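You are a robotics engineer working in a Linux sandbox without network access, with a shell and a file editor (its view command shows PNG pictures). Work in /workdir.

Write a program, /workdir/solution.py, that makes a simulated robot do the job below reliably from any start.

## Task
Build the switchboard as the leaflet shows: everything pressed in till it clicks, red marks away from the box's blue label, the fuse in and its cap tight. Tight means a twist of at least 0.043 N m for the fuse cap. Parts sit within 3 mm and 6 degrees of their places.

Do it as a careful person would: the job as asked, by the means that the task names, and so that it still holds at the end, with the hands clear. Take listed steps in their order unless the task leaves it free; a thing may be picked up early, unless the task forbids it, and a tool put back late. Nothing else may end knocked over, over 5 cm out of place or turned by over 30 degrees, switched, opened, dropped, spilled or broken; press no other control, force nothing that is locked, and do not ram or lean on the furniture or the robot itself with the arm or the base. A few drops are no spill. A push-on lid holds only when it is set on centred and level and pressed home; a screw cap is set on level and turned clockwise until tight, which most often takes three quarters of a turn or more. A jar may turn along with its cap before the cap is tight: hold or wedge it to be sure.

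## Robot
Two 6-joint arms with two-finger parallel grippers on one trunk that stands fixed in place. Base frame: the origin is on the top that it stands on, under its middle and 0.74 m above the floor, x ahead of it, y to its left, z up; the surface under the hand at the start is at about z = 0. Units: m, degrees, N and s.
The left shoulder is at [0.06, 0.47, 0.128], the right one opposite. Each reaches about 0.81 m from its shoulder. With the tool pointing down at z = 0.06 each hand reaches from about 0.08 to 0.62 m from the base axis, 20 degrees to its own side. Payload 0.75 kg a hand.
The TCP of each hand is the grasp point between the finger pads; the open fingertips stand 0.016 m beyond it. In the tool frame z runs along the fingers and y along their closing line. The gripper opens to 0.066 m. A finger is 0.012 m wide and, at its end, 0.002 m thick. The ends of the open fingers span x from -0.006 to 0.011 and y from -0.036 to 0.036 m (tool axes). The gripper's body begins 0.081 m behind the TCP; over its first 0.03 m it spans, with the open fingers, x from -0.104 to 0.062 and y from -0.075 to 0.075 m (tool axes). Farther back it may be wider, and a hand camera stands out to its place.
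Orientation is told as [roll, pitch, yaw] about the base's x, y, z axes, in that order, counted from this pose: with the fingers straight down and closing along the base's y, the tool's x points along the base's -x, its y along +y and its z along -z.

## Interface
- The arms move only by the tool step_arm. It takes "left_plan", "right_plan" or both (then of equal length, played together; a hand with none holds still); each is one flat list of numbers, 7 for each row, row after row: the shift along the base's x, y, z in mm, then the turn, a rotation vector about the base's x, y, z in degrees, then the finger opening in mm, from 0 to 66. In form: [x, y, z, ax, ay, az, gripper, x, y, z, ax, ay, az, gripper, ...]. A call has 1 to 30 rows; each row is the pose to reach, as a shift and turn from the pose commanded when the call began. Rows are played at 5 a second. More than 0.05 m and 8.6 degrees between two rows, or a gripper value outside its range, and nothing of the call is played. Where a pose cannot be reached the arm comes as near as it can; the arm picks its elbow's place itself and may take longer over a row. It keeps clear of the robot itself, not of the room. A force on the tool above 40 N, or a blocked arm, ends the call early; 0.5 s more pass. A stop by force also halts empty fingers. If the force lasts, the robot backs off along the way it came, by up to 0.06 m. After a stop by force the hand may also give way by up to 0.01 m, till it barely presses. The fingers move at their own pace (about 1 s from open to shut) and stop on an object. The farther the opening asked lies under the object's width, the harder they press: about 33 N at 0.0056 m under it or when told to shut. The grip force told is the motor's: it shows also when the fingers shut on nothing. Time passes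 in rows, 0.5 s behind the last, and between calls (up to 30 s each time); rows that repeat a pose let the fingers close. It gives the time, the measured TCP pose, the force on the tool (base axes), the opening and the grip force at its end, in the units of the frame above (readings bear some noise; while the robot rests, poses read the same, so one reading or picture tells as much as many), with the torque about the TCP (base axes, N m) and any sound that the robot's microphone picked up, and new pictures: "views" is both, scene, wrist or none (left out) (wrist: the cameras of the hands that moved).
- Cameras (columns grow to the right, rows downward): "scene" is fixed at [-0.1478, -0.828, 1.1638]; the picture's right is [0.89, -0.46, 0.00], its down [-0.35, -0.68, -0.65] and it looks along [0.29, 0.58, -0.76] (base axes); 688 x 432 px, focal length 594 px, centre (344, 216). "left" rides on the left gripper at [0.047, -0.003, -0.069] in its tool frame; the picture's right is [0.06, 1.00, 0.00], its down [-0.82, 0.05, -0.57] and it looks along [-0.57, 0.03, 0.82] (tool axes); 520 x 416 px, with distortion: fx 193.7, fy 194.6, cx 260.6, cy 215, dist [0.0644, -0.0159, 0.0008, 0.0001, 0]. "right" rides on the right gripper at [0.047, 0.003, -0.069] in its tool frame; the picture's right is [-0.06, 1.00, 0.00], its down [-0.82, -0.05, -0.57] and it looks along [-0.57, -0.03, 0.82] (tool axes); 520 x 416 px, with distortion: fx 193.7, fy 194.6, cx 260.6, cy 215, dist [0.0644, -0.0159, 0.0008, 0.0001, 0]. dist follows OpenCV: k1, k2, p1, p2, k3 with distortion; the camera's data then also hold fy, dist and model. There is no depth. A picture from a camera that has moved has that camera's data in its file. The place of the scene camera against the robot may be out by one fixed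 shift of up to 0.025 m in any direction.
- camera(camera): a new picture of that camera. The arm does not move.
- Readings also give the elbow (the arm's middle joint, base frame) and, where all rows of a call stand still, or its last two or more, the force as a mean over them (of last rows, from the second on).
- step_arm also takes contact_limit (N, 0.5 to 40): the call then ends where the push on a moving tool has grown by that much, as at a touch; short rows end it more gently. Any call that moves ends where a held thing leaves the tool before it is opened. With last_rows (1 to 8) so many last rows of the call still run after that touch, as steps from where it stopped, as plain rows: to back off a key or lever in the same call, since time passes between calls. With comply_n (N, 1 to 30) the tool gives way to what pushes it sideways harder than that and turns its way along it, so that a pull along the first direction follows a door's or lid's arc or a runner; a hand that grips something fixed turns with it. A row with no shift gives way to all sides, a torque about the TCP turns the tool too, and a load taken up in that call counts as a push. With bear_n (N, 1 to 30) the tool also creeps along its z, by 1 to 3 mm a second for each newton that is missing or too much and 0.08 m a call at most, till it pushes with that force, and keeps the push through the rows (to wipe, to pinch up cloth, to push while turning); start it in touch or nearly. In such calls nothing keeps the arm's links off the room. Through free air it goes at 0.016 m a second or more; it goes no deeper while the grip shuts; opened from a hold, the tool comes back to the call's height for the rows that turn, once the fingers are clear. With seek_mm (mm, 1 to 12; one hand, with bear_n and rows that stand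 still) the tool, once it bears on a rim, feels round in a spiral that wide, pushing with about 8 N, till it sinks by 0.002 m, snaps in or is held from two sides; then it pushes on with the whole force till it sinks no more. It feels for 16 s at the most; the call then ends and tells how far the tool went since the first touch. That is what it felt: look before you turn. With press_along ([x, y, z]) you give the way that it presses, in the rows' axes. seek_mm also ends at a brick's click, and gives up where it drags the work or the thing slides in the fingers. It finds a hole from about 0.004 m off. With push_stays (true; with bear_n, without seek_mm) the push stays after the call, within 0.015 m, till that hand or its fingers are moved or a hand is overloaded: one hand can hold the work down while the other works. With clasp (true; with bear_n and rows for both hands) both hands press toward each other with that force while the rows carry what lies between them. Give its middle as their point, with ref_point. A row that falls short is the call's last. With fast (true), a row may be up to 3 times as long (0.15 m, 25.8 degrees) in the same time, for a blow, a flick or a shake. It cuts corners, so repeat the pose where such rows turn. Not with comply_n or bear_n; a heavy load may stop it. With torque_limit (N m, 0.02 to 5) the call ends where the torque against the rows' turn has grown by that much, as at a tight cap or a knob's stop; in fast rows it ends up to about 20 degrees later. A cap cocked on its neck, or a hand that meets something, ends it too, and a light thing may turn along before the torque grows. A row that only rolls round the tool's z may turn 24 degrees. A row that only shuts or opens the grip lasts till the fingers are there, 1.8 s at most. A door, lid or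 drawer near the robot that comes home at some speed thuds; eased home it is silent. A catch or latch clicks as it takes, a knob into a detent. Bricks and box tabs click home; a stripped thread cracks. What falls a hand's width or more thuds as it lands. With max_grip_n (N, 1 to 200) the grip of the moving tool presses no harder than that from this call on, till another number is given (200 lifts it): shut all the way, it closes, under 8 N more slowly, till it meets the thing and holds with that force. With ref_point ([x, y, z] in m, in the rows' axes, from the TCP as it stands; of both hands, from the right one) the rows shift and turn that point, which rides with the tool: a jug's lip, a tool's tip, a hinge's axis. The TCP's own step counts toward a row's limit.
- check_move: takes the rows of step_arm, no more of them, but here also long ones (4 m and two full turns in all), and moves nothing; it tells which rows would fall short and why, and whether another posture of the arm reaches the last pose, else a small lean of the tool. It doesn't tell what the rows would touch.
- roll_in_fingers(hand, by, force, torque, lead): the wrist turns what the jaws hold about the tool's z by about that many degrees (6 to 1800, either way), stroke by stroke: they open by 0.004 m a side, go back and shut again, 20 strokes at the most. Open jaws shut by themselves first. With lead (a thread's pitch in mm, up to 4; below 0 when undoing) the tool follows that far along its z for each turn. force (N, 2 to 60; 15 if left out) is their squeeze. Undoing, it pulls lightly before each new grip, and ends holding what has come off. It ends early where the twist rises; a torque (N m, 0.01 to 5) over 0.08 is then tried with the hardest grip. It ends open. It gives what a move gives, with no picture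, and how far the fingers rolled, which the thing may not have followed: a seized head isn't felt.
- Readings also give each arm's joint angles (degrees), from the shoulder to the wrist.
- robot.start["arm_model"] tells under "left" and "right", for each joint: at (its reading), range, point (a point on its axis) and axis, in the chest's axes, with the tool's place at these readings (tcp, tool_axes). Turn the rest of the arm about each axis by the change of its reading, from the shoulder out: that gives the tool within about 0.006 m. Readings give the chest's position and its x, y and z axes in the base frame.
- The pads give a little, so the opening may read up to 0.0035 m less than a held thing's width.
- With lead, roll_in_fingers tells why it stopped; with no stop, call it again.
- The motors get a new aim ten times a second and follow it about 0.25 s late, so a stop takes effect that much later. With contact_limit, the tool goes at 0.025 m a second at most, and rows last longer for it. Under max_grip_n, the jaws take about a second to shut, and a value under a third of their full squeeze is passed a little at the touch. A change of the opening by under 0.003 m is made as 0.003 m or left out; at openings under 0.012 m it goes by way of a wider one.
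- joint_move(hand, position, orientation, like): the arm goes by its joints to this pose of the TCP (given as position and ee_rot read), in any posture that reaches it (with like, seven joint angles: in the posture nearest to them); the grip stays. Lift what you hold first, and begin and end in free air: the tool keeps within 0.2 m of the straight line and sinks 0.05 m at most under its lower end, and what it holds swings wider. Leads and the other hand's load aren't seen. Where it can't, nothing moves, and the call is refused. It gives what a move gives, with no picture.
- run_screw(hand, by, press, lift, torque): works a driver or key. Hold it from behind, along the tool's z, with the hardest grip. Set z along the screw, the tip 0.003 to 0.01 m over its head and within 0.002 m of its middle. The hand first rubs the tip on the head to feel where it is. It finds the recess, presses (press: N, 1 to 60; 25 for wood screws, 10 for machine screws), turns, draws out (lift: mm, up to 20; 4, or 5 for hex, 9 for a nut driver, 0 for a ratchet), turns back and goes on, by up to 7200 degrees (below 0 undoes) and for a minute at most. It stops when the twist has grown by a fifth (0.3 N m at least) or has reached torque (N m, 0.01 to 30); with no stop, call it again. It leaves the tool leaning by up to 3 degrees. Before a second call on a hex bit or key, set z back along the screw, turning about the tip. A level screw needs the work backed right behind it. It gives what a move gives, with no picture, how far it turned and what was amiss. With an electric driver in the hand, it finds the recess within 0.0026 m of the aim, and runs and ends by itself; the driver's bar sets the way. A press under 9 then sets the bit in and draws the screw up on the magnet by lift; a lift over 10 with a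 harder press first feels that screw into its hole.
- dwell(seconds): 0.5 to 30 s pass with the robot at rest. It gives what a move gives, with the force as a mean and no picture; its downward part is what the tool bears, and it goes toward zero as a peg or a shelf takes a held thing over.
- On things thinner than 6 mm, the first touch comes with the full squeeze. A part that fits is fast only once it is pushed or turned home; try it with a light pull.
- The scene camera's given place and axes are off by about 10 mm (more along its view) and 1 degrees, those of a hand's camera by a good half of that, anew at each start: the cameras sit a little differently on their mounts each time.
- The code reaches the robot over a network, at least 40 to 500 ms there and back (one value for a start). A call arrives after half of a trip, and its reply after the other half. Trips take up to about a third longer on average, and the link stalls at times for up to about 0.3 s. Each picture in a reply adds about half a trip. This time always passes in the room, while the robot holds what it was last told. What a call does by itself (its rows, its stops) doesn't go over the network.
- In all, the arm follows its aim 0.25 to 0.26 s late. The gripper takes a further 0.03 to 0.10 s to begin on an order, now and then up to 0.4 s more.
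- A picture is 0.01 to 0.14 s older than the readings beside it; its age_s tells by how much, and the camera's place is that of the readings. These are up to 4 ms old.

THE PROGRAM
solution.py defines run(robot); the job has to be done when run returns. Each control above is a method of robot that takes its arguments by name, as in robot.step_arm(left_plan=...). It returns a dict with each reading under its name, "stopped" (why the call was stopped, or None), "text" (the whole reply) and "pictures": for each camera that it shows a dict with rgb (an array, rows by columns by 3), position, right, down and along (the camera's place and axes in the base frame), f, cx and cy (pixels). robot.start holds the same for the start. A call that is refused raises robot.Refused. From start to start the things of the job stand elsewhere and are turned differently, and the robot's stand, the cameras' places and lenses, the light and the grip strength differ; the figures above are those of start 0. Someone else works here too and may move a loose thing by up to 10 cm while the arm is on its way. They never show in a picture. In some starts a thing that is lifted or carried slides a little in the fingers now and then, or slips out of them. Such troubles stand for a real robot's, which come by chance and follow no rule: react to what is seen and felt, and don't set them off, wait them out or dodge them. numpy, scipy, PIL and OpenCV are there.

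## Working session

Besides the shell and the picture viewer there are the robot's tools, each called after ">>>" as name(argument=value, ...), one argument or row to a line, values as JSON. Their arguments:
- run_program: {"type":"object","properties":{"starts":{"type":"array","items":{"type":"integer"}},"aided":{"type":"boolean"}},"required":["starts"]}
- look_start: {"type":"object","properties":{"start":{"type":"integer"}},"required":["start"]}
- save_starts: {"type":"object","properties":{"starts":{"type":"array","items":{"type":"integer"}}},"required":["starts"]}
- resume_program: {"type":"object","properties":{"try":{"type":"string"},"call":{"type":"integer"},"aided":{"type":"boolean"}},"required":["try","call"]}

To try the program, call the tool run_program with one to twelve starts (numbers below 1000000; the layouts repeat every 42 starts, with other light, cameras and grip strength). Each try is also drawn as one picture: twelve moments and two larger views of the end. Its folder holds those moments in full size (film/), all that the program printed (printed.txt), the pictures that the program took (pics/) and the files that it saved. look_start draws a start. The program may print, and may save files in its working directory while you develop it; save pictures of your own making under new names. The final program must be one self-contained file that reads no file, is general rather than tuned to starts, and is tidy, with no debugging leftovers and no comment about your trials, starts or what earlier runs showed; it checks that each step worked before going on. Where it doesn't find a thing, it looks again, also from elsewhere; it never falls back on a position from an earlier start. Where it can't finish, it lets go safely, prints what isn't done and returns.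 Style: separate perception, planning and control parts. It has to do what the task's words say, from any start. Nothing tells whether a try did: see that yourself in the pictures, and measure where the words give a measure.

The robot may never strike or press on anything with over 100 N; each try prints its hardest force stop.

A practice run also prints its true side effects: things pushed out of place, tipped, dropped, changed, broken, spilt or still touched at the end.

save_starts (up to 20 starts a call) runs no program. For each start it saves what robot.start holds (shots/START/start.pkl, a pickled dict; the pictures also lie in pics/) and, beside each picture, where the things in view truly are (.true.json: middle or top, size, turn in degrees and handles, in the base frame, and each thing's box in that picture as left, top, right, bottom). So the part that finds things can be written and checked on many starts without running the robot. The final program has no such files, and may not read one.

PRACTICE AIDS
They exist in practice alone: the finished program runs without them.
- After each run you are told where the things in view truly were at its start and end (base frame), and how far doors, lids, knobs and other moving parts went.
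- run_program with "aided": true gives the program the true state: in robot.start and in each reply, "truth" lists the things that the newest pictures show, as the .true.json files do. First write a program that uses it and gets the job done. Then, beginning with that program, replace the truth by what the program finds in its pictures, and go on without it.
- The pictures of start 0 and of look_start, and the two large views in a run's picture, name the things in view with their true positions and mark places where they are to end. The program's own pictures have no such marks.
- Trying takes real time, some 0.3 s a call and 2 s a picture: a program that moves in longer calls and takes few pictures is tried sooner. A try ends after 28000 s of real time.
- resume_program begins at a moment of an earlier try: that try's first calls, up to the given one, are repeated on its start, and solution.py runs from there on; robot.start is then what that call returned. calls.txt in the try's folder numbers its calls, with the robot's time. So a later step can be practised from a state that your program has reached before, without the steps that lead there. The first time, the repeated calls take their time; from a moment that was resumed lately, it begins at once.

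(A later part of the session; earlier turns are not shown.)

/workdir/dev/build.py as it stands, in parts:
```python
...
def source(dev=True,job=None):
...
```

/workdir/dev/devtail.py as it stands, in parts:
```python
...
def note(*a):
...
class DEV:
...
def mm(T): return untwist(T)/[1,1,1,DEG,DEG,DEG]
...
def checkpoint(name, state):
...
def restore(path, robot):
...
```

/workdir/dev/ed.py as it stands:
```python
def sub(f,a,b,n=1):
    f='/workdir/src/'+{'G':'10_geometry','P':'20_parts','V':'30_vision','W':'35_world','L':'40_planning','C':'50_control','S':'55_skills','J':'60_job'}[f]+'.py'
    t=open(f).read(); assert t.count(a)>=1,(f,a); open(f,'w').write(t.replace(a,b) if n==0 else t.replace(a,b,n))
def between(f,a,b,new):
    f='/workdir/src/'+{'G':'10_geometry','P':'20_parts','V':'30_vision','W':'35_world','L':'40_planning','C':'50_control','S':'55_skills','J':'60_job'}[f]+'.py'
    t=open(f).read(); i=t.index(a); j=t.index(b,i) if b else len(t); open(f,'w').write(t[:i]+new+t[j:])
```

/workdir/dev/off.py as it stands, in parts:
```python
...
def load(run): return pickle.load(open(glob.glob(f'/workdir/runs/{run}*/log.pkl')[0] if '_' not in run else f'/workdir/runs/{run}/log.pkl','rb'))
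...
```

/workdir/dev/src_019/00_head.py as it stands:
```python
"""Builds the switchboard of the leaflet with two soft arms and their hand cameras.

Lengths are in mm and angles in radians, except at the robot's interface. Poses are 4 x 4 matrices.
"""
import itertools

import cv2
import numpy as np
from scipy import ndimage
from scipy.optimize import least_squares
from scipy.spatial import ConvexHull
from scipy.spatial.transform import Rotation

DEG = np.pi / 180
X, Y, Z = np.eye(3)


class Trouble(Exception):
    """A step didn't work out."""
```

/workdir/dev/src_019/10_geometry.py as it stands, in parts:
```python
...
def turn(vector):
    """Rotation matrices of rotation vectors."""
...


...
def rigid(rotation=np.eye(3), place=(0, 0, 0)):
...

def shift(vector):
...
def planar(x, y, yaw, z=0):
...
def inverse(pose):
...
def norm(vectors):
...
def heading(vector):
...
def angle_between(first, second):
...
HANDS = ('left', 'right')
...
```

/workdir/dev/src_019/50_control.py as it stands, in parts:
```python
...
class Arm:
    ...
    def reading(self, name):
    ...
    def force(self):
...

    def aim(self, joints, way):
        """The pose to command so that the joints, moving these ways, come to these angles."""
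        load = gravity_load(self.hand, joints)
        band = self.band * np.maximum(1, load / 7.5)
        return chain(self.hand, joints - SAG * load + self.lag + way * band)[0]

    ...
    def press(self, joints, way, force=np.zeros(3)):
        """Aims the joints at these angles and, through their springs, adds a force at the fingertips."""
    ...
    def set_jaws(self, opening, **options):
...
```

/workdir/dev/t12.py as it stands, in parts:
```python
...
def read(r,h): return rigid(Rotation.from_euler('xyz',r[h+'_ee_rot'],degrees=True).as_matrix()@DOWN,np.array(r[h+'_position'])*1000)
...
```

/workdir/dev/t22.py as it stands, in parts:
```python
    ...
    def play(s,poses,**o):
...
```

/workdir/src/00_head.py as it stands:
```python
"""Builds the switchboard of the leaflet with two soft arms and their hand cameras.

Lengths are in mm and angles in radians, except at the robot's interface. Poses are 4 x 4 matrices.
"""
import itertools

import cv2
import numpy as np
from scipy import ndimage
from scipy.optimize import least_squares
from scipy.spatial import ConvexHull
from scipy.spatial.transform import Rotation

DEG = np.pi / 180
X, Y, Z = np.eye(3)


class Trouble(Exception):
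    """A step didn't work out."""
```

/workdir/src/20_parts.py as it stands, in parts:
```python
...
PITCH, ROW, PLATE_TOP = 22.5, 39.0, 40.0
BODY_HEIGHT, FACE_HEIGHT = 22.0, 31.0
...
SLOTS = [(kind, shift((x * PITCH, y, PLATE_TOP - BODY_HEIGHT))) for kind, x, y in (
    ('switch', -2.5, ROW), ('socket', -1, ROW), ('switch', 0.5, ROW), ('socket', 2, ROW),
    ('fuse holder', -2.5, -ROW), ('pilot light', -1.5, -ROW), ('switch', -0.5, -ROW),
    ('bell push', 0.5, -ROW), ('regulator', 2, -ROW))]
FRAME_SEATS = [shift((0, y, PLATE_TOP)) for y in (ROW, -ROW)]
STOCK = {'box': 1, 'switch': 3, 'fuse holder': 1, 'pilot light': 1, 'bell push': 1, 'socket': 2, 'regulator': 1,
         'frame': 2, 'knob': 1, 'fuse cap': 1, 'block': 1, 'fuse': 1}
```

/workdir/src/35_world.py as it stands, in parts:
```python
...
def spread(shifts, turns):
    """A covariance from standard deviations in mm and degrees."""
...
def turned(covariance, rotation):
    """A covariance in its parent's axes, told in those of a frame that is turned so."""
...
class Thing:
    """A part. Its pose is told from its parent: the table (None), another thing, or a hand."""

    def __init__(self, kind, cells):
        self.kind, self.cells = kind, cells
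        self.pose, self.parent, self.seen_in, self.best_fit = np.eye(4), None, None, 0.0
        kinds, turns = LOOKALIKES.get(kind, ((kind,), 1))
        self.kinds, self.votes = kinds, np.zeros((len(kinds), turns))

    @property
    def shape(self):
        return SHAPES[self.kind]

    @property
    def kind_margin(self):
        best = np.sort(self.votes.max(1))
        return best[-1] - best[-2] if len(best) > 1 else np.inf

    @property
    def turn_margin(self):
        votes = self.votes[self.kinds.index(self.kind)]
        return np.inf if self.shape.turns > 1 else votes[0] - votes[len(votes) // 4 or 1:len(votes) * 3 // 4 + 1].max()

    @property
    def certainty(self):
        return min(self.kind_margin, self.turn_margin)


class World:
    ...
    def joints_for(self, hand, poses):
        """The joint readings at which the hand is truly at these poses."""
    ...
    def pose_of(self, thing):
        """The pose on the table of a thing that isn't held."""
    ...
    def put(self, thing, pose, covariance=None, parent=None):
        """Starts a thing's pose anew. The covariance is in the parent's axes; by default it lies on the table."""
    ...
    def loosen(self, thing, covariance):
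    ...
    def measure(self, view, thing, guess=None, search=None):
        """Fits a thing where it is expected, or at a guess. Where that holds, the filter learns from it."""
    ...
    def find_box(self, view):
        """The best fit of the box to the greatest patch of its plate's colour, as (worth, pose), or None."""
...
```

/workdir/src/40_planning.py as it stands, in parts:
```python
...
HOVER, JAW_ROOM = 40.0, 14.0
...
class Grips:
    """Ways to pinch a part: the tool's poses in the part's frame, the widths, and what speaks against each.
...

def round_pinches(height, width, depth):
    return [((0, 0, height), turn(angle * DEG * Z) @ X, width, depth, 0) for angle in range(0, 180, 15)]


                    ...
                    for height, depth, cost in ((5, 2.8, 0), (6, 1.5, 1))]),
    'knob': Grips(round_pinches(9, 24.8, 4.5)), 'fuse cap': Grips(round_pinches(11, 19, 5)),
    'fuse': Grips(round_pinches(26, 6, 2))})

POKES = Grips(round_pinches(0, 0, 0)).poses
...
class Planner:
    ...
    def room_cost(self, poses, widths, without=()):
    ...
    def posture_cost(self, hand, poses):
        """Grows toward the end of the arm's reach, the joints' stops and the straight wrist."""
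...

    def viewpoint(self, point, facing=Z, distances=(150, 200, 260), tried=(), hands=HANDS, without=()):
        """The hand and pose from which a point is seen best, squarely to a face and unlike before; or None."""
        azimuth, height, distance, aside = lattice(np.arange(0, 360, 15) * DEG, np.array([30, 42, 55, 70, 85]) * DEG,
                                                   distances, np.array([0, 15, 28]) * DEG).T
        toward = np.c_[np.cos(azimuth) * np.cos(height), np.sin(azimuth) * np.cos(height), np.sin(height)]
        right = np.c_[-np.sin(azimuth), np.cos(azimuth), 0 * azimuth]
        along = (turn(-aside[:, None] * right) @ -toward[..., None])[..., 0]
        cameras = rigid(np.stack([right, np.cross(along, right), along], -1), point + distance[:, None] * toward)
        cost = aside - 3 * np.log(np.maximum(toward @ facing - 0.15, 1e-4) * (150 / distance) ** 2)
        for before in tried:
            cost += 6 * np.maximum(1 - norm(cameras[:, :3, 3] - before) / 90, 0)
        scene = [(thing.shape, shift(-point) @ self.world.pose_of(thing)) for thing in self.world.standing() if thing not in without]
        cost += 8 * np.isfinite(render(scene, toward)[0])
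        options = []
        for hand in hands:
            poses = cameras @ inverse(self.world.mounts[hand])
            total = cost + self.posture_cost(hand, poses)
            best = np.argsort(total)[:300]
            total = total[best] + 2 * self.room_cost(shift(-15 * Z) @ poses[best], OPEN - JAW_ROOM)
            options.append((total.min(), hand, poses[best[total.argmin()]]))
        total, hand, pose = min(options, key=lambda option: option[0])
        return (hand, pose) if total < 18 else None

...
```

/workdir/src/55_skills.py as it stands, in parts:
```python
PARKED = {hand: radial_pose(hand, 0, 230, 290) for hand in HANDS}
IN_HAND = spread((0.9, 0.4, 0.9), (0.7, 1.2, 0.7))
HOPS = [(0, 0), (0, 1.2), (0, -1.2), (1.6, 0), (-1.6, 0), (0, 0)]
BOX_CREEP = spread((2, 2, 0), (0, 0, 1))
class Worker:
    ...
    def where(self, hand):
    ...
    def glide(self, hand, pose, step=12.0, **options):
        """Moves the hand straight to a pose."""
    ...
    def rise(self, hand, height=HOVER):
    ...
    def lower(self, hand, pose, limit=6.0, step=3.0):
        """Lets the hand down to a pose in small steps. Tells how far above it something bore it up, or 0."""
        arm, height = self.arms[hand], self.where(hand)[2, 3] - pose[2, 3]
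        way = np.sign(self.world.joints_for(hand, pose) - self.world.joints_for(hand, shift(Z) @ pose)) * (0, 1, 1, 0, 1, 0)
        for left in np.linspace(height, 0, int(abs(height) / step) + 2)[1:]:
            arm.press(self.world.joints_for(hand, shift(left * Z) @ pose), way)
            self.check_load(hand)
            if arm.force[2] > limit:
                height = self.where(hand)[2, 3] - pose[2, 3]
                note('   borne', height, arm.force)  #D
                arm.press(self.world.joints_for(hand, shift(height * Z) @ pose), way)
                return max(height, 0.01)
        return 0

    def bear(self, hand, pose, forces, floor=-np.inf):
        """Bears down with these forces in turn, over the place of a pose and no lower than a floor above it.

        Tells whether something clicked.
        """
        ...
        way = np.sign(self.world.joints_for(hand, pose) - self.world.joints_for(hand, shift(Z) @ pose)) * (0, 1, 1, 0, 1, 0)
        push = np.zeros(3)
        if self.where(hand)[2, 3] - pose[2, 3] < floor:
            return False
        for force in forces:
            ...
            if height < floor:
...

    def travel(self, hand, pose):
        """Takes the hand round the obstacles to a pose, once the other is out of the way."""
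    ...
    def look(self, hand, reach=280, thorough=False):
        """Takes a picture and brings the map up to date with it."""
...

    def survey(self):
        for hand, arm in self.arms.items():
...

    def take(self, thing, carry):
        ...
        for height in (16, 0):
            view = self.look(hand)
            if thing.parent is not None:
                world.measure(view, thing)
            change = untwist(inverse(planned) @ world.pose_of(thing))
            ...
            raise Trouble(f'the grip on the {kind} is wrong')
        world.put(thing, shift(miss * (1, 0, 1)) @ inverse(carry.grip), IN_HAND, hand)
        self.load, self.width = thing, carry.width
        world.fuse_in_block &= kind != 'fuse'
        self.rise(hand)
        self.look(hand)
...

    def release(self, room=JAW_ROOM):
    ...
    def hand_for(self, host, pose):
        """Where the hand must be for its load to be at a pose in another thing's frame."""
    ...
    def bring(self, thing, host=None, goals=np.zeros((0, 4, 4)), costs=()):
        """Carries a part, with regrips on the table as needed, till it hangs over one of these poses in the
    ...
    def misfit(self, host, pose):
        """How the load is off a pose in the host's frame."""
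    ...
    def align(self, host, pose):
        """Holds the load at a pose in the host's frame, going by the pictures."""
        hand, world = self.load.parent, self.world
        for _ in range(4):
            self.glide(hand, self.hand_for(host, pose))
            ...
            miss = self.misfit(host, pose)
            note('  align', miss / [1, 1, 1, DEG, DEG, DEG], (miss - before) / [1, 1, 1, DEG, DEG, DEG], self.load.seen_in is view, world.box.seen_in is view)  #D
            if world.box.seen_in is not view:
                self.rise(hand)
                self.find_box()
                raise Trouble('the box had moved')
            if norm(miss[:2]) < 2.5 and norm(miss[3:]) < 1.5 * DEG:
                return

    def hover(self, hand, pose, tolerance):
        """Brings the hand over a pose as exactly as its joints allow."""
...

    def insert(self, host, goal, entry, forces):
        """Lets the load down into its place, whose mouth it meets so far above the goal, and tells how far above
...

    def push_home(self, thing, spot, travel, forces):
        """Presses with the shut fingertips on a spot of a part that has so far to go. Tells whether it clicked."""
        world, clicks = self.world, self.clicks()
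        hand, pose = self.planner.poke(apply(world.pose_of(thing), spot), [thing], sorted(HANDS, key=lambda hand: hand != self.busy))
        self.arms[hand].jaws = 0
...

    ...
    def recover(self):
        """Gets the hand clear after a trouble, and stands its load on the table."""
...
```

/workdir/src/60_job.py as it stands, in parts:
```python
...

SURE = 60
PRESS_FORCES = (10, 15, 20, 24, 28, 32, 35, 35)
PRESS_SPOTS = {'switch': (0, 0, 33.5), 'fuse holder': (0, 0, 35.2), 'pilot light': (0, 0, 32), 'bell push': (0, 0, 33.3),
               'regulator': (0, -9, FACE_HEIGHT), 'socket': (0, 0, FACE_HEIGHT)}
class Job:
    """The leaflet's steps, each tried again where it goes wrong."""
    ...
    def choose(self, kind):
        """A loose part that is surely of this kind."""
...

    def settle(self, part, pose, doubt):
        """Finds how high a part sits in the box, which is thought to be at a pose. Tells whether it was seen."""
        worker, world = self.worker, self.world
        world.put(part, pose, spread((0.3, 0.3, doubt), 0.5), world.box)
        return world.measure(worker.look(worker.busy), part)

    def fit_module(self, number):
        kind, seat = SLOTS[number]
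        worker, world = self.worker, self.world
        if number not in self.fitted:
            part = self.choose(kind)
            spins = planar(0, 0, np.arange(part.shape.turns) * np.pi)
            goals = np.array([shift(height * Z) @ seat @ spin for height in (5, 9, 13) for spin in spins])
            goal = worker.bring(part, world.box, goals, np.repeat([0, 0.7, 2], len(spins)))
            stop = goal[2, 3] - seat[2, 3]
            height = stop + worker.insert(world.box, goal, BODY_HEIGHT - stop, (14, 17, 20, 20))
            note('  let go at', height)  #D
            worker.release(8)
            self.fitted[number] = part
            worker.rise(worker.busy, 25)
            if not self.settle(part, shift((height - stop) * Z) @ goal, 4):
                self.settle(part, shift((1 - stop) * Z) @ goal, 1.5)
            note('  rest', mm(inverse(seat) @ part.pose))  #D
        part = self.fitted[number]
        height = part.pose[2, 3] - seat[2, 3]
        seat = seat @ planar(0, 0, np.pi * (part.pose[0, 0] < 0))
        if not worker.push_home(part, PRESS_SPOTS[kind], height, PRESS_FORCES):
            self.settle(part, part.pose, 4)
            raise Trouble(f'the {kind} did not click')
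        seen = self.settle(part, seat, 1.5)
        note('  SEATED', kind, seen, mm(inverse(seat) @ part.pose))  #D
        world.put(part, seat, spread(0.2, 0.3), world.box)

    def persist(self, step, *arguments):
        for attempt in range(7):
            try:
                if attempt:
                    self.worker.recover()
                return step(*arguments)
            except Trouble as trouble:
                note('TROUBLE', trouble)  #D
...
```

```bash
cd /workdir; cp -r src dev/src_028; PYTHONPATH=dev python - <<'E'
from ed import *
# parts
sub('P',"""FRAME_SEATS = [shift((0, y, PLATE_TOP)) for y in (ROW, -ROW)]
""","""FRAME_SEATS = [shift((0, y, PLATE_TOP)) for y in (ROW, -ROW)]
HOLDER, REGULATOR = 4, 8
# In their modules' frames: the seat of the knob and of the fuse cap, the fuse's seat, and the tops of neck and shaft.
FACE_SEAT, FUSE_SEAT, NECK_TOP, SHAFT_TOP = shift(FACE_HEIGHT * Z), shift(14 * Z), 35.2, 40.5
CAP_PITCH = 1.4
""")
between('P',"STOCK = {",None,"")
# planning
sub('L',"""def round_pinches(height, width, depth):
    return [((0, 0, height), turn(angle * DEG * Z) @ X, width, depth, 0) for angle in range(0, 180, 15)]
""","""def round_pinches(height, width, depth, cost=0):
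    return [((0, 0, height), turn(angle * DEG * Z) @ X, width, depth, cost) for angle in range(0, 180, 15)]
""")
sub('L',"""'fuse cap': Grips(round_pinches(11, 19, 5)),
    'fuse': Grips(round_pinches(26, 6, 2))})
""","""'fuse cap': Grips(round_pinches(11, 18.3, 5)),
    'fuse': Grips(round_pinches(26, 6, 2) + [((0, 0, z), Y, 6, -2, 4) for z in (6, 26)])})
TURNING_GRIPS = Grips([((0, 0, 12), Y, 18.3, 5.5, 0)]).poses[np.r_[0:5, 44:48]]
TURNING_STEP = 8 * DEG
""")
sub('L',"""    def viewpoint(self""","""    def stroke(self, seat, grips, hands, without):
        \"\"\"The hand, and its poses in a seat's frame, for a long and upright clockwise turn about the seat's axis.\"\"\"
        spins, options = planar(0, 0, -np.arange(0, 2 * np.pi - 1e-6, TURNING_STEP)), []
        for hand, grip in itertools.product(hands, grips):
            poses = seat @ spins @ grip
            free = self.posture_cost(hand, shift(HOVER * Z) @ poses) + self.room_cost(poses, 18, without) < 7
            counts = [np.r_[np.roll(free, -first), False].argmin() for first in range(len(free))]
            if max(counts) > 1:
                cost = (angle_between(grip[:3, 2], -Z) / (10 * DEG)) ** 2 + 40 / (max(counts) - 1)
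                options.append((cost, hand, np.roll(spins, -np.argmax(counts), 0)[:max(counts)] @ grip))
        if not options:
            raise Trouble('there is no room to turn the cap')
        return min(options, key=lambda option: option[0])[1:]

    def viewpoint(self""")
# control
sub('C',"""    def aim(self""","""    @property
    def roll_torque(self):
        \"\"\"The torque against a clockwise turn of the tool about its z, which only the last joint's friction blurs.\"\"\"
        return -self.reading('torque') @ self.pose[:3, 2]

    def aim(self""")
# skills
sub('S',"""            if arm.force[2] > limit:
                height = self.where(hand)[2, 3] - pose[2, 3]
                note('   borne', height, arm.force)  #D
""","""            height = self.where(hand)[2, 3] - pose[2, 3]
            if height < 0.3:
                break
            if arm.force[2] > limit:
                note('   borne', height, arm.force)  #D
""")
sub('S',"                return max(height, 0.01)\n","                return height\n")
sub('S',"""        world.put(thing, shift(miss * (1, 0, 1)) @ inverse(carry.grip), IN_HAND, hand)
""","""        world.put(thing, shift(miss * (1, 0, 1)) @ inverse(carry.grip), IN_HAND, hand)
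        if kind == 'knob':
            world.loosen(thing, turned(spread(0, (0, 0, 6)), inverse(thing.pose)))
""")
between('S',"    def insert(self","    def push_home(",'''    def insert(self, host, goal, entry, forces=(), lead_in=1.0):
        """Lets the load down into its place, whose mouth it meets so far above the goal, and tells how far above
        the goal it has come to rest. Where it is borne up at the mouth, it tries close by.

        Of the forces, the first two may be used at the mouth and the others farther in.
        """
        hand = self.load.parent
        for hop in lead_in * HOPS:
            if not hop.any():
                self.align(host, shift((entry + 5) * Z) @ goal)
            pose = self.hand_for(host, shift(hop) @ goal)
            self.hover(hand, shift((entry + 4) * Z) @ pose, 0.6)
            if self.lower(hand, pose) > 1:
                self.bear(hand, pose, forces[:2], 1)
            note('  insert', hop, self.misfit(host, goal) / [1, 1, 1, DEG, DEG, DEG])  #D
            self.world.loosen(self.world.box, BOX_CREEP / 4)
            if self.misfit(host, goal)[2] < entry - 3.5:
                self.bear(hand, self.hand_for(host, goal @ shift(self.misfit(host, goal)[:3] * (1, 1, 0))), forces[2:], 1)
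                self.world.loosen(self.world.box, BOX_CREEP)
                self.look(hand)
                miss = self.misfit(host, goal)
                note('  inserted', miss / [1, 1, 1, DEG, DEG, DEG])  #D
                if miss[2] < entry - 5.5 and norm(miss[:2]) < 2.5 and norm(miss[3:]) < 6 * DEG:
                    return miss[2]
            self.rise(hand, entry + 5 - self.misfit(host, goal)[2])
        raise Trouble(f'the {self.load.kind} did not go into its place')

    def turn_cap(self, hand, axis, steps, twists):
        """Turns the gripped cap clockwise about an upright axis by so many steps at most. Tells whether it is tight.

        That shows in the twist on the wrist, as against those felt before, or else in that the box turns along.
        """
        world, arm, start = self.world, self.arms[hand], self.where(hand)
        blur = 0.25 * norm(start[:2, 2])
        joints, box_before, dragged = arm.joints, world.box.pose, 0
        for angle in TURNING_STEP * np.arange(1, steps + 1):
            spin = shift(axis) @ planar(0, 0, -angle, -CAP_PITCH * angle / (2 * np.pi)) @ shift(-axis)
            before, joints = joints, world.joints_for(hand, spin @ start)
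            if not arm.press(joints, np.clip((joints - before) / DEG, -1, 1), -4 * Z):
                raise Trouble('the hand was stopped while it turned the cap')
            free_running = np.median([0.015] * 5 + twists)
            twists.append(arm.roll_torque)
            if twists[-1] - free_running < TIGHT / 2 - blur and not dragged:
                continue
            readings = [arm.roll_torque for _ in range(5) if arm.play([arm.command])]
            swing = np.r_[np.cross(Z, world.box.pose[:3, 3] - axis), Z] * 5 * DEG
            world.loosen(world.box, np.outer(swing, swing) + BOX_CREEP / 4)
            self.look(hand)
            along = -heading((inverse(box_before) @ world.box.pose)[:, 0])
            box_before, dragged = world.box.pose, (dragged + 1) * (along > 0.4 * TURNING_STEP)
            note('   twist', len(twists) * 8, np.mean(readings) - free_running, free_running, blur, 'box', along / DEG)  #D
            if np.mean(readings) - free_running > TIGHT + blur or dragged > 1:
                return True
        return False

    def grip_cap(self, host, grip, hand):
        """Grips the cap that sits on its neck. The jaws shut about the neck's axis, which centres a loose cap."""
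        world, arm = self.world, self.arms[hand]
        arm.jaws = 30
        self.travel(hand, shift(HOVER * Z) @ world.pose_of(host) @ grip)
        for height in (15, 0):
            if world.box.seen_in is not self.look(hand):
                self.rise(hand)
                self.find_box()
                raise Trouble('the box had moved')
            self.glide(hand, shift(height * Z) @ world.pose_of(host) @ grip)
        self.hover(hand, world.pose_of(host) @ grip, 0.6)
        arm.set_jaws(0)
        return 15 < arm.opening < 21

''')
sub('S',"HOPS = [(0, 0), (0, 1.2), (0, -1.2), (1.6, 0), (-1.6, 0), (0, 0)]",
"HOPS = np.array([0 * Z, 1.2 * Y, -1.2 * Y, 1.6 * X, -1.6 * X, 0 * Z])\nTIGHT = 2 * 0.043  # N m")
sub('S',"""        push = np.zeros(3)
        if self.where(hand)[2, 3] - pose[2, 3] < floor:
""","""        push = np.zeros(3)
        if not forces or self.where(hand)[2, 3] - pose[2, 3] < floor:
""")
sub('S',"""        world, clicks = self.world, self.clicks()
""","""        world, clicks = self.world, self.clicks()
""")
between('J',"    def settle(self",None,'''    def settle(self, part, pose, doubt):
        """Finds how high a part sits in the box, which is thought to be at a pose. Tells whether it was seen."""
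        worker, world = self.worker, self.world
        world.put(part, pose, spread((0.3, 0.3, doubt), 0.5), world.box)
        return world.measure(worker.look(worker.busy), part)

    def leave(self, name, pose, doubt):
        """Lets go of the load in the box. Tells whether it is then seen at this pose."""
        worker = self.worker
        self.fitted[name] = worker.load
        worker.release(8)
        worker.rise(worker.busy, 25)
        return self.settle(self.fitted[name], pose, doubt)

    def fit_module(self, number):
        kind, seat = SLOTS[number]
        worker, world = self.worker, self.world
        if number not in self.fitted:
            part = self.choose(kind)
            spins = HALF_TURNS[:part.shape.turns]
            goals = np.array([shift(height * Z) @ seat @ spin for height in (5, 9, 13) for spin in spins])
            goal = worker.bring(part, world.box, goals, np.repeat([0, 0.7, 2], len(spins)))
            stop = goal[2, 3] - seat[2, 3]
            height = worker.insert(world.box, goal, BODY_HEIGHT - stop, (10, 12, 14, 17, 20, 20))
            note('  let go at', height + stop)  #D
            if not self.leave(number, shift(height * Z) @ goal, 4):
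                self.settle(part, shift((1 - stop) * Z) @ goal, 1.5)
            note('  rest', mm(inverse(seat) @ part.pose))  #D
        part = self.fitted[number]
        height = part.pose[2, 3] - seat[2, 3]
        seat = seat @ planar(0, 0, np.pi * (part.pose[0, 0] < 0))
        if not worker.push_home(part, PRESS_SPOTS[kind], height, PRESS_FORCES):
            self.settle(part, part.pose, 4)
            raise Trouble(f'the {kind} did not click')
        seen = self.settle(part, seat, 1.5)
        note('  SEATED', kind, seen, mm(inverse(seat) @ part.pose))  #D
        world.put(part, seat, spread(0.2, 0.3), world.box)

    def press_on(self, name, kind, host, seats, entry, spots):
        """Sets a frame or the knob on and presses it home, in the grip or else with the fingertips."""
        worker, world = self.worker, self.world
        clicks = worker.clicks()
        if name not in self.fitted:
            goal = worker.bring(self.choose(kind), host, seats, np.zeros(len(seats)))
            worker.insert(host, goal, entry, (8, 10), 1.3)
            if worker.clicks() == clicks:
                worker.bear(worker.busy, worker.hand_for(host, goal), PRESS_FORCES)
            goal = inverse(world.box.pose) @ world.pose_of(host) @ goal
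            seen = self.leave(name, goal, 1.5)
            note('  SEATED', name, worker.clicks() - clicks, seen, mm(inverse(goal) @ self.fitted[name].pose))  #D
        for spot in spots:
            if worker.clicks() == clicks:
                worker.push_home(self.fitted[name], spot, 2, PRESS_FORCES)
        if worker.clicks() == clicks:
            raise Trouble(f'the {kind} did not click')

    def fit_frame(self, number):
        spots = [(0, 26, 8), (0, -26, 8), (71, 0, 8), (-71, 0, 8)]
        self.press_on(f'frame {number}', 'frame', self.world.box, FRAME_SEATS[number] @ HALF_TURNS, 9, spots)

    def fit_knob(self):
        self.press_on('knob', 'knob', self.fitted[REGULATOR], FACE_SEAT[None], SHAFT_TOP - FACE_HEIGHT, [(0, 0, 16)])

    def fit_fuse(self):
        worker, world, holder = self.worker, self.world, self.fitted[HOLDER]
        part = self.choose('fuse')
        ends = np.array([np.eye(4), rigid(turn(np.pi * Y), 32 * Z)])
        goals = (shift(2 * Z) @ FUSE_SEAT @ ANY_TURN[:, None] @ ends).reshape(-1, 4, 4)
        goal = worker.bring(part, holder, goals, np.zeros(len(goals)))
        if goal[2, 2] < 0:
            goal = goal @ ends[1]
            world.put(part, part.pose @ ends[1], IN_HAND, part.parent)
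        worker.insert(holder, goal, NECK_TOP - goal[2, 3], lead_in=1.8)
        seen = self.leave('fuse', holder.pose @ FUSE_SEAT, 1)
        note('  SEATED fuse', seen, mm(inverse(holder.pose @ FUSE_SEAT) @ part.pose))  #D

    def fit_cap(self):
        worker, world, holder = self.worker, self.world, self.fitted[HOLDER]
        on_neck, twists = shift(3 * Z) @ FACE_SEAT, []
        if 'cap' not in self.fitted:
            part = self.choose('fuse cap')
            worker.bring(part, holder, on_neck @ ANY_TURN, np.zeros(len(ANY_TURN)))
            without = [holder, self.fitted['fuse']]
            hand, stroke = self.planner.stroke(world.pose_of(holder) @ on_neck, [inverse(part.pose)], [part.parent], without)
            goal = shift(-2 * Z) @ on_neck @ stroke[0] @ part.pose
            worker.travel(hand, shift(HOVER * Z) @ worker.hand_for(holder, goal))
            worker.look(hand)
            worker.insert(holder, goal, 14, lead_in=1.8)
            self.fitted['cap'], worker.load = part, None
            world.put(part, holder.pose @ on_neck, spread(0.5, 1), world.box)
        else:
            hand = None
        part = self.fitted['cap']
        while len(twists) * TURNING_STEP < 6 * 2 * np.pi:
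            if hand is None:
                without = [holder, self.fitted['fuse'], part]
                hand, stroke = self.planner.stroke(world.pose_of(holder) @ on_neck, TURNING_GRIPS, HANDS, without)
                if not worker.grip_cap(holder, shift(-Z) @ on_neck @ stroke[0], hand):
                    raise Trouble('the cap is not on its neck')
            note('  stroke', hand, len(stroke) * 8, stroke[0][:3, 2])  #D
            tight = worker.turn_cap(hand, world.pose_of(holder)[:3, 3], len(stroke) - 1, twists)
            worker.arms[hand].press(worker.arms[hand].joints, 0)
            worker.arms[hand].set_jaws(30)
            worker.rise(hand, 25)
            world.loosen(world.box, BOX_CREEP)
            hand = None
            if tight:
                seen = self.settle(part, holder.pose @ FACE_SEAT, 1.5)
                note('  SEATED cap', len(twists) * 8, seen, mm(inverse(holder.pose @ FACE_SEAT) @ part.pose))  #D
                return
        raise Trouble('the cap does not get tight')

    def persist(self, step, *arguments):
        for attempt in range(7):
            try:
                if attempt:
                    self.worker.recover()
                return step(*arguments)
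            except Trouble as trouble:
                note('TROUBLE', trouble)  #D
        raise Trouble('gave up')

    def steps(self):
        """The leaflet's steps, each with its name."""
        yield 'finding the parts', self.worker.survey
        for number, (kind, _) in enumerate(SLOTS):
            yield f'module {number + 1} ({kind})', functools.partial(self.fit_module, number)
        for number in range(len(FRAME_SEATS)):
            yield f'cover frame {number + 1}', functools.partial(self.fit_frame, number)
        yield from (('knob', self.fit_knob), ('fuse', self.fit_fuse), ('fuse cap', self.fit_cap))


def run(robot):
    job = Job(robot)
    work(job, list(job.steps()))


def work(job, steps):
    try:
        while steps:
            job.persist(steps[0][1])
            steps.pop(0)
            checkpoint(str(len(steps)), job)  #D
    except Trouble as trouble:
        print(f'Stopped: {trouble}. Not done:', ', '.join(name for name, _ in steps))
    job.worker.recover()
    job.worker.travel(job.worker.busy, PARKED[job.worker.busy])
''')
sub('J',"SURE = 60\n","SURE = 60\nHALF_TURNS, ANY_TURN = (planar(0, 0, np.arange(0, 360, step) * DEG) for step in (180, 30))\n")
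t=open('/workdir/src/00_head.py').read().replace("import itertools","import functools\nimport itertools"); open('/workdir/src/00_head.py','w').write(t)
E
cat > dev/x_go.py <<'E'

def run(robot):
    job = restore('/workdir/runs/CP.pkl', robot)
    work(job, list(job.steps())[-LEFT:])
E
cat > dev/go.sh <<'E'
#!/bin/bash
# go.sh RUN LEFT [cpname]: builds a program that goes on from a checkpoint, and tells the call
cd /workdir; cp=${3:-$2}; sed "s#CP#$1/cp_$cp#; s#LEFT#$2#" dev/x_go.py > /tmp/x_go.py; python dev/build.py /tmp/x_go.py; grep "CHECKPOINT $cp " runs/$1/notes.txt
E
chmod +x dev/go.sh; dev/go.sh 023_start5 2 knob
```

```text
2241 lines
[670 p20] CHECKPOINT knob call 670
```

>>> resume_program(
  try="023_start5",
  call=670,
)

```text
start 5: the program ran to its end; ended at 1728 s after 155 calls; force stops 0; side effects: none; picture: runs/029_start5/film.png
truly, at the start (base frame, m): switchboard box middle [0.353, 0.07, 0.02], turned 175.0 degrees; cartridge fuse middle [0.347, -0.294, 0.021], turned -79.0 degrees; switch module middle [0.291, 0.268, 0.011], turned 0.0 degrees; socket module middle [0.056, -0.309, 0.016], turned 53.0 degrees; switch module middle [0.065, 0.314, 0.011], turned 156.0 degrees; socket module middle [0.159, -0.228, 0.016], turned -155.0 degrees; fuse holder module middle [0.311, 0.393, 0.011], turned -130.0 degrees; pilot light module middle [0.117, 0.041, 0.01], turned 153.0 degrees; switch module middle [0.175, 0.126, 0.011], turned -63.0 degrees; bell push module middle [0.374, 0.405, 0.01], turned 5.0 degrees; fan regulator module middle [0.253, -0.184, 0.021], turned -44.0 degrees; regulator knob middle [0.215, -0.009, 0.008], turned -176.0 degrees; fuse cap middle [0.232, -0.057, 0.009], turned 136.0 degrees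; cover frame middle [0.435, 0.261, 0.004], turned 66.0 degrees; cover frame middle [0.408, -0.158, 0.004], turned -143.0 degrees; switchboard leaflet middle [0.619, 0.055, 0.133], turned -90.0 degrees
truly, at the end (base frame, m): switchboard box middle [0.356, 0.069, 0.02], turned 175.0 degrees; switch module middle [0.408, 0.025, 0.036], turned 175.0 degrees; socket module middle [0.307, 0.034, 0.034], turned 175.0 degrees; switch module middle [0.37, 0.107, 0.036], turned 175.0 degrees; socket module middle [0.375, 0.028, 0.034], turned 175.0 degrees; fuse holder module middle [0.415, 0.103, 0.036], turned -5.0 degrees; pilot light module middle [0.393, 0.105, 0.035], turned -5.0 degrees; switch module middle [0.341, 0.032, 0.036], turned 175.0 degrees; bell push module middle [0.348, 0.109, 0.035], turned 175.0 degrees; fan regulator module middle [0.314, 0.112, 0.039], turned 175.0 degrees; regulator knob middle [0.314, 0.112, 0.058], turned 176.0 degrees; fuse cap middle [0.415, 0.103, 0.06], turned 152.0 degrees; cover frame middle [0.359, 0.108, 0.044], turned -5.0 degrees; cover frame middle [0.352, 0.03, 0.044], turned -5.0 degrees; lamp oil bowl middle [0.33, 0.565, 0.012], turned -90.0 degrees; wide lamp collar middle [0.21, 0.57, 0.006], turned -90.0 degrees
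Stopped: gave up. Not done: fuse cap
```

```bash
cd /workdir; cat runs/029_start5/notes.txt | cut -c1-200
```

```text
[670 p0]   plan fuse 12.63 [('r', 0, 29, 0.4), ('r', 1, 29, 6.2)] 2 2
[674 p1]   take fuse 16 True [ 0.05 -0.05 -0.03  0.21  0.16  0.  ]
[676 p2]   take fuse 0 True [ 0.06 -0.04 -0.05  0.17  0.22  0.  ]
[678 p2]   grip [-0.33 -0.41  0.9 ] opening 4.90 6
[680 p3]    measure fuse False score 0.00 len 0 in 0.27 shown 0.60 d [0. 0. 0. 0. 0. 0.]
[680 p3]   held [-0.33  0.    0.9   0.    0.    0.  ]
[680 p3]   plan fuse 6.19 [('r', 1, 29, 6.2)] 1 1
[682 p4]    measure fuse False score 0.00 len 0 in 0.43 shown 0.60 d [0. 0. 0. 0. 0. 0.]
[684 p5]    measure fuse False score 0.00 len 0 in 0.45 shown 0.60 d [0. 0. 0. 0. 0. 0.]
[684 p5]   align [ 0.9   2.94  1.87  0.46  0.25 -0.07] [-0.31  0.66  0.04  0.2   0.1  -0.06] False True
[686 p6]    measure fuse False score 0.00 len 0 in 0.46 shown 0.60 d [0. 0. 0. 0. 0. 0.]
[686 p6]   align [-0.93 -0.36 -1.4  -0.13  0.25  0.08] [-0.05  0.12 -0.05 -0.   -0.   -0.  ] False True
[695 p6]   insert [0. 0. 0.] [ 0.45 -0.26 -0.78  0.13  0.14 -0.15]
[696 p7]    measure fuse False score 0.98 len 7 in 0.30 shown 0.60 d [ 0.06  0.1  -0.   -0.29  0.2   0.  ]
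[696 p7]   inserted [ 0.43 -0.24 -0.99  0.14  0.14 -0.17]
[699 p8]   SEATED fuse True [-0.01  0.07  0.07 -0.12 -0.01  0.  ]
[699 p8] CHECKPOINT 1 call 699
[699 p8]   plan fuse cap 6.00 [('l', 0, 0, 0.0), ('l', 1, 0, 0.0)] 2 2
[703 p9]   take fuse cap 16 True [ 0.02 -0.04 -0.01  0.01  0.03 -0.  ]
[705 p10]   take fuse cap 0 True [ 0.03 -0.06 -0.01  0.05  0.04 -0.  ]
[707 p10]   grip [ 0.69  0.95 -0.51] opening 18.00 18.30
[709 p11]   held [ 0.41  0.08 -0.34 -0.03 -0.19 -0.  ]
[709 p11]   plan fuse cap 0.00 [('l', 1, 0, 0.0)] 1 1
[716 p14]   align [ 0.41 -0.67 -0.62 -0.24 -0.18 -0.17] [ 0.01  0.01 -0.02 -0.04 -0.01  0.  ] True True
[723 p14]    borne 0.82 [ 1.2 -1.1  7.5]
[724 p14]   insert [0. 0. 0.] [ 0.81 -0.13  0.82 -0.03 -0.25  0.17]
[725 p15]   inserted [-0.21  0.08  0.75 -0.01 -0.26  0.39]
[725 p15]   stroke left 336 [-0.  0. -1.]
[746 p16]    twist 120 -0.01 0.01 0.00 box -0.36
[781 p18] TROUBLE the box had moved
[788 p20] TROUBLE the box had moved
[795 p22] TROUBLE the box had moved
[802 p24] TROUBLE the box had moved
[809 p26] TROUBLE the box had moved
[816 p28] TROUBLE the box had moved
[823 p30] TROUBLE the box had moved
[825 p30] cpu 8.70
```

```bash
cd /workdir; PYTHONPATH=dev python - <<'E'
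from ed import *
sub('S',"""            if world.box.seen_in is not self.look(hand):
                self.rise(hand)
                self.find_box()
                raise Trouble('the box had moved')
""","""            self.look_at_box(hand)
""")
sub('S',"""            view = self.look(hand)
            miss = self.misfit(host, pose)
""","""            view = self.look_at_box(hand)
            miss = self.misfit(host, pose)
""")
sub('S',"""            if world.box.seen_in is not view:
                self.rise(hand)
                self.find_box()
                raise Trouble('the box had moved')
""","")
sub('S',"        hand, world = self.load.parent, self.world\n        for _ in range(4):","        hand = self.load.parent\n        for _ in range(4):")
sub('S',"self.load.seen_in is view, world.box.seen_in is view)","self.load.seen_in is view)")
sub('S',"""    def survey(self):""","""    def look_at_box(self, hand):
        \"\"\"Takes a picture in which the box has to be where it is thought to be.\"\"\"
        view = self.look(hand)
        if self.world.box.seen_in is not view:
            self.rise(hand)
            self.find_box()
            raise Trouble('the box had moved')
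        return view

    def survey(self):""")
E
dev/go.sh 029_start5 1
```

```text
2243 lines
[699 p8] CHECKPOINT 1 call 699
```

>>> resume_program(
  try="029_start5",
  call=699,
)

```text
start 5: the program ran to its end; ended at 1721 s after 176 calls; force stops 0; side effects: none; picture: runs/030_start5/film.png
truly, at the start (base frame, m): switchboard box middle [0.353, 0.07, 0.02], turned 175.0 degrees; cartridge fuse middle [0.347, -0.294, 0.021], turned -79.0 degrees; switch module middle [0.291, 0.268, 0.011], turned 0.0 degrees; socket module middle [0.056, -0.309, 0.016], turned 53.0 degrees; switch module middle [0.065, 0.314, 0.011], turned 156.0 degrees; socket module middle [0.159, -0.228, 0.016], turned -155.0 degrees; fuse holder module middle [0.311, 0.393, 0.011], turned -130.0 degrees; pilot light module middle [0.117, 0.041, 0.01], turned 153.0 degrees; switch module middle [0.175, 0.126, 0.011], turned -63.0 degrees; bell push module middle [0.374, 0.405, 0.01], turned 5.0 degrees; fan regulator module middle [0.253, -0.184, 0.021], turned -44.0 degrees; regulator knob middle [0.215, -0.009, 0.008], turned -176.0 degrees; fuse cap middle [0.232, -0.057, 0.009], turned 136.0 degrees; cover frame middle [0.435, 0.261, 0.004], turned 66.0 degrees; cover frame middle [0.408, -0.158, 0.004], turned -143.0 degrees; switchboard leaflet middle [0.619, 0.055, 0.133], turned -90.0 degrees
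truly, at the end (base frame, m): switchboard box middle [0.356, 0.069, 0.02], turned 175.0 degrees; switch module middle [0.408, 0.025, 0.036], turned 175.0 degrees; socket module middle [0.308, 0.034, 0.034], turned 175.0 degrees; switch module middle [0.37, 0.107, 0.036], turned 175.0 degrees; socket module middle [0.375, 0.028, 0.034], turned 175.0 degrees; fuse holder module middle [0.415, 0.103, 0.036], turned -5.0 degrees; pilot light module middle [0.393, 0.105, 0.035], turned -5.0 degrees; switch module middle [0.341, 0.032, 0.036], turned 175.0 degrees; bell push module middle [0.348, 0.109, 0.035], turned 175.0 degrees; fan regulator module middle [0.314, 0.112, 0.039], turned 175.0 degrees; regulator knob middle [0.314, 0.112, 0.058], turned 176.0 degrees; fuse cap middle [0.415, 0.103, 0.058], turned 119.0 degrees; cover frame middle [0.359, 0.108, 0.044], turned -5.0 degrees; cover frame middle [0.352, 0.03, 0.044], turned -5.0 degrees; lamp oil bowl middle [0.33, 0.565, 0.012], turned -90.0 degrees; wide lamp collar middle [0.21, 0.57, 0.006], turned -90.0 degrees
```

```bash
cd /workdir; cat runs/030_start5/notes.txt | cut -c1-200
```

```text
[699 p0]   plan fuse cap 6.00 [('l', 0, 0, 0.0), ('l', 1, 0, 0.0)] 2 2
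[703 p1]   take fuse cap 16 True [ 0.01 -0.02  0.    0.03  0.01 -0.  ]
[705 p2]   take fuse cap 0 True [ 0.03 -0.04 -0.    0.05  0.04 -0.01]
[709 p2]   grip [ 0.52  0.2  -1.58] opening 18.00 18.30
[711 p3]   held [ 0.46  0.06 -1.3  -0.07 -0.22 -0.  ]
[711 p3]   plan fuse cap 0.00 [('l', 1, 0, 0.0)] 1 1
[718 p6]   align [-0.48  0.61 -0.99 -0.17  0.19 -0.08] [-0.1   0.05 -0.11 -0.09  0.07 -0.  ] True
[726 p6]    borne 0.97 [-1.   0.7  8.6]
[727 p6]   insert [0. 0. 0.] [ 0.15  0.14  0.97  0.04 -0.03 -0.14]
[728 p7]   inserted [-0.14  0.02  0.88  0.04 -0.02 -0.06]
[728 p7]   stroke left 336 [-0.  0. -1.]
[779 p9]   stroke left 216 [ 0.  0. -1.]
[804 p10]    twist 480 -0.02 0.02 0.00 box -0.25
[821 p12]   stroke left 216 [ 0.  0. -1.]
[840 p13]    twist 640 0.01 0.02 0.00 box -0.08
[853 p14]    twist 696 0.03 0.02 0.00 box 0.03
[860 p15]    twist 704 0.04 0.02 0.00 box -0.03
[869 p16]    twist 728 0.27 0.02 0.00 box 0.12
[873 p17]   SEATED cap 728 True [-0.1   0.01 -0.59  0.03 -0.16 -0.  ]
[873 p17] CHECKPOINT 0 call 873
[875 p17] cpu 4.70
```

```bash
cd /workdir; cat > dev/x_cap.py <<'E'

def run(robot):
    job = restore('/workdir/runs/030_start5/cp_0.pkl', robot)
    worker, world = job.worker, job.world
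    holder = job.fitted[4]; on_neck = shift(3 * Z) @ FACE_SEAT
    hand, stroke = job.planner.stroke(world.pose_of(holder) @ on_neck, TURNING_GRIPS, HANDS, [holder, job.fitted['fuse'], job.fitted['cap']])
    worker.grip_cap(holder, shift(-2*Z) @ on_neck @ stroke[0], hand)
    arm = worker.arms[hand]; start = worker.where(hand); axis = world.pose_of(holder)[:3, 3]; joints = arm.joints
    def tr(): return [(t['centre'], t['yaw']) for t in DEV.truth if t['name'] in ('fuse cap', 'switchboard box')]
    for angle in np.arange(1, 25) * DEG:
        spin = shift(axis) @ planar(0, 0, -angle) @ shift(-axis)
        before, joints = joints, world.joints_for(hand, spin @ start)
        arm.press(joints, np.clip((joints - before) / DEG, -1, 1), -30 * Z)
        r = [arm.roll_torque for _ in range(2) if arm.play([arm.command])]; arm.view()
        note(angle/DEG, np.mean(r), arm.force, tr())
E
python dev/build.py dev/x_cap.py
```

```text
2254 lines
```

>>> resume_program(
  try="030_start5",
  call=873,
  aided=true,
)

```text
start 5: the program ran to its end; ended at 1838 s after 105 calls; force stops 0; side effects: wb fuse cap is still touched; picture: runs/031_start5/film.png
truly, at the start (base frame, m): switchboard box middle [0.353, 0.07, 0.02], turned 175.0 degrees; cartridge fuse middle [0.347, -0.294, 0.021], turned -79.0 degrees; switch module middle [0.291, 0.268, 0.011], turned 0.0 degrees; socket module middle [0.056, -0.309, 0.016], turned 53.0 degrees; switch module middle [0.065, 0.314, 0.011], turned 156.0 degrees; socket module middle [0.159, -0.228, 0.016], turned -155.0 degrees; fuse holder module middle [0.311, 0.393, 0.011], turned -130.0 degrees; pilot light module middle [0.117, 0.041, 0.01], turned 153.0 degrees; switch module middle [0.175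, 0.126, 0.011], turned -63.0 degrees; bell push module middle [0.374, 0.405, 0.01], turned 5.0 degrees; fan regulator module middle [0.253, -0.184, 0.021], turned -44.0 degrees; regulator knob middle [0.215, -0.009, 0.008], turned -176.0 degrees; fuse cap middle [0.232, -0.057, 0.009], turned 136.0 degrees; cover frame middle [0.435, 0.261, 0.004], turned 66.0 degrees; cover frame middle [0.408, -0.158, 0.004], turned -143.0 degrees; switchboard leaflet middle [0.619, 0.055, 0.133], turned -90.0 degrees
truly, at the end (base frame, m): switchboard box middle [0.356, 0.069, 0.02], turned 175.0 degrees; switch module middle [0.408, 0.025, 0.036], turned 175.0 degrees; socket module middle [0.307, 0.035, 0.034], turned 175.0 degrees; switch module middle [0.371, 0.107, 0.036], turned 175.0 degrees; socket module middle [0.375, 0.028, 0.034], turned 175.0 degrees; fuse holder module middle [0.415, 0.103, 0.035], turned -6.0 degrees; pilot light module middle [0.393, 0.105, 0.035], turned -5.0 degrees; switch module middle [0.341, 0.032, 0.036], turned 175.0 degrees; bell push module middle [0.348, 0.11, 0.035], turned 175.0 degrees; fan regulator module middle [0.315, 0.112, 0.039], turned 175.0 degrees; regulator knob middle [0.315, 0.112, 0.058], turned 176.0 degrees; fuse cap middle [0.415, 0.103, 0.058], turned 118.0 degrees; cover frame middle [0.359, 0.108, 0.044], turned -5.0 degrees; cover frame middle [0.352, 0.031, 0.044], turned -5.0 degrees; switchboard leaflet middle [0.619, 0.055, 0.133], turned -90.0 degrees; fuse block middle [0.347, -0.294, 0.008], turned -79.0 degrees
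```

```bash
cd /workdir; cat runs/031_start5/notes.txt | cut -c1-200
```

```text
[886 p3] 1.00 0.07 [ 0.2 -0.9 20.3] [([0.356, 0.069, 0.02], 175.0), ([0.415, 0.103, 0.058], 119.0)]
[890 p4] 2.00 0.18 [ 1.  -1.3 20.7] [([0.356, 0.069, 0.02], 175.0), ([0.415, 0.103, 0.058], 118.0)]
[894 p5] 3.00 0.19 [ 0.1 -1.1 21.7] [([0.356, 0.069, 0.02], 175.0), ([0.415, 0.103, 0.058], 118.0)]
[898 p6] 4.00 0.17 [-2.1  1.2 20.1] [([0.356, 0.069, 0.02], 175.0), ([0.415, 0.103, 0.058], 118.0)]
[902 p7] 5.00 0.18 [-2.1  1.6 17.9] [([0.356, 0.069, 0.02], 175.0), ([0.415, 0.103, 0.058], 118.0)]
[906 p8] 6.00 0.18 [-1.8  2.6 18. ] [([0.356, 0.069, 0.02], 175.0), ([0.415, 0.103, 0.058], 118.0)]
[910 p9] 7.00 0.14 [-2.2  1.9 17.6] [([0.356, 0.069, 0.02], 175.0), ([0.415, 0.103, 0.058], 118.0)]
[914 p10] 8.00 0.13 [-2.4  2.2 18.7] [([0.356, 0.069, 0.02], 175.0), ([0.415, 0.103, 0.058], 118.0)]
[918 p11] 9.00 0.10 [-1.7  0.2 18.5] [([0.356, 0.069, 0.02], 175.0), ([0.415, 0.103, 0.058], 118.0)]
[922 p12] 10.00 0.06 [-0.9  1.2 19.4] [([0.356, 0.069, 0.02], 175.0), ([0.415, 0.103, 0.058], 118.0)]
[926 p13] 11.00 0.10 [-2.1  1.4 18.3] [([0.356, 0.069, 0.02], 175.0), ([0.415, 0.103, 0.058], 118.0)]
[930 p14] 12.00 0.08 [-0.9  0.2 17.3] [([0.356, 0.069, 0.02], 175.0), ([0.415, 0.103, 0.058], 118.0)]
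[934 p15] 13.00 0.08 [-0.5  1.3 17. ] [([0.356, 0.069, 0.02], 175.0), ([0.415, 0.103, 0.058], 118.0)]
[938 p16] 14.00 0.07 [-0.8  2.  17.1] [([0.356, 0.069, 0.02], 175.0), ([0.415, 0.103, 0.058], 118.0)]
[942 p17] 15.00 0.09 [ 0.4 -1.3 19.7] [([0.356, 0.069, 0.02], 175.0), ([0.415, 0.103, 0.058], 118.0)]
[946 p18] 16.00 0.11 [-1.1  1.2 16.9] [([0.356, 0.069, 0.02], 175.0), ([0.415, 0.103, 0.058], 118.0)]
[950 p19] 17.00 0.09 [ 1.  -0.8 19.5] [([0.356, 0.069, 0.02], 175.0), ([0.415, 0.103, 0.058], 118.0)]
[954 p20] 18.00 0.11 [-0.8  0.7 17.3] [([0.356, 0.069, 0.02], 175.0), ([0.415, 0.103, 0.058], 118.0)]
[958 p21] 19.00 0.17 [-0.4  0.7 16.7] [([0.356, 0.069, 0.02], 175.0), ([0.415, 0.103, 0.058], 118.0)]
[962 p22] 20.00 0.17 [-1.1  0.8 16.8] [([0.356, 0.069, 0.02], 175.0), ([0.415, 0.103, 0.058], 118.0)]
[966 p23] 21.00 0.21 [-1.3 -0.6 16.4] [([0.356, 0.069, 0.02], 175.0), ([0.415, 0.103, 0.058], 118.0)]
[970 p24] 22.00 0.22 [ 1.6 -1.3 18.7] [([0.356, 0.069, 0.02], 175.0), ([0.415, 0.103, 0.058], 118.0)]
[974 p25] 23.00 0.12 [-0.5  1.5 16.6] [([0.356, 0.069, 0.02], 175.0), ([0.415, 0.103, 0.058], 118.0)]
[978 p26] 24.00 0.17 [ 0.4 -2.2 18.2] [([0.356, 0.069, 0.02], 175.0), ([0.415, 0.103, 0.058], 118.0)]
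[978 p26] cpu 1.40
```

```bash
cd /workdir/dev; cat > ld.py <<'E'
"""load(cp): a checkpoint with the present sources."""
import os; os.environ['OMP_NUM_THREADS']=os.environ['OPENBLAS_NUM_THREADS']='1'
import build
exec(build.source())
def note(*a): print(*[f'{x:.2f}' if isinstance(x,(float,np.floating)) else x for x in a])
def load(cp): return restore(f'/workdir/runs/{cp}.pkl',None)
E
cat > t27.py <<'E'
exec(open('ld.py').read())
job=load('030_start5/cp_0'); w=job.world; P=job.planner; holder=job.fitted[4]
seat=w.pose_of(holder)@shift(3*Z)@FACE_SEAT
spins=planar(0,0,-np.arange(45)*8*DEG)
print(TURNING_GRIPS[:,:3,2], TURNING_GRIPS[0])
for hand in HANDS:
    poses=seat@spins@TURNING_GRIPS[0]
    print(P.posture_cost(hand,shift(40*Z)@poses)); print(P.room_cost(poses,18,[holder,job.fitted['fuse'],job.fitted['cap']]))
E
python t27.py
```

```text
[[ 0.    0.   -1.  ]
 [-0.13  0.   -0.99]
 [-0.26  0.   -0.97]
 [-0.38  0.   -0.92]
 [-0.5   0.   -0.87]
 [ 0.5   0.   -0.87]
 [ 0.38  0.   -0.92]
 [ 0.26  0.   -0.97]
 [ 0.13  0.   -0.99]] [[-1.   0.   0.   2.8]
 [ 0.   1.   0.   0. ]
 [ 0.   0.  -1.  22. ]
 [ 0.   0.   0.   1. ]]
[0.   0.   0.   1.14  inf  inf  inf 0.58 0.   0.   0.   0.   0.   0.   0.   0.   0.   0.   0.   0.   0.   0.   0.   0.   0.   0.   0.   0.   0.   0.   0.   0.   0.   0.   0.   0.   0.   0.   0.
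 0.   0.   0.   0.   0.   0.  ]
[0.   0.   0.   0.   0.   0.   0.   0.   0.05 0.   0.   0.   0.   0.   0.   0.   0.   0.   1.25 3.61 3.61 3.61 3.61 1.25 0.88 2.48 2.48 3.61 3.61 3.61 2.48 0.12 0.   0.   0.   0.   0.   0.   0.
 0.   0.05 0.   0.   0.   0.  ]
[inf inf inf inf inf inf inf inf inf inf inf inf inf inf inf inf inf inf inf inf inf inf inf inf inf inf inf inf inf inf inf inf inf inf inf inf inf inf inf inf inf inf inf inf inf]
[0.   0.   0.   0.   0.   0.   0.   0.   0.05 0.   0.   0.   0.   0.   0.   0.   0.   0.   1.25 3.61 3.61 3.61 3.61 1.25 0.88 2.48 2.48 3.61 3.61 3.61 2.48 0.12 0.   0.   0.   0.   0.   0.   0.
 0.   0.05 0.   0.   0.   0.  ]
```

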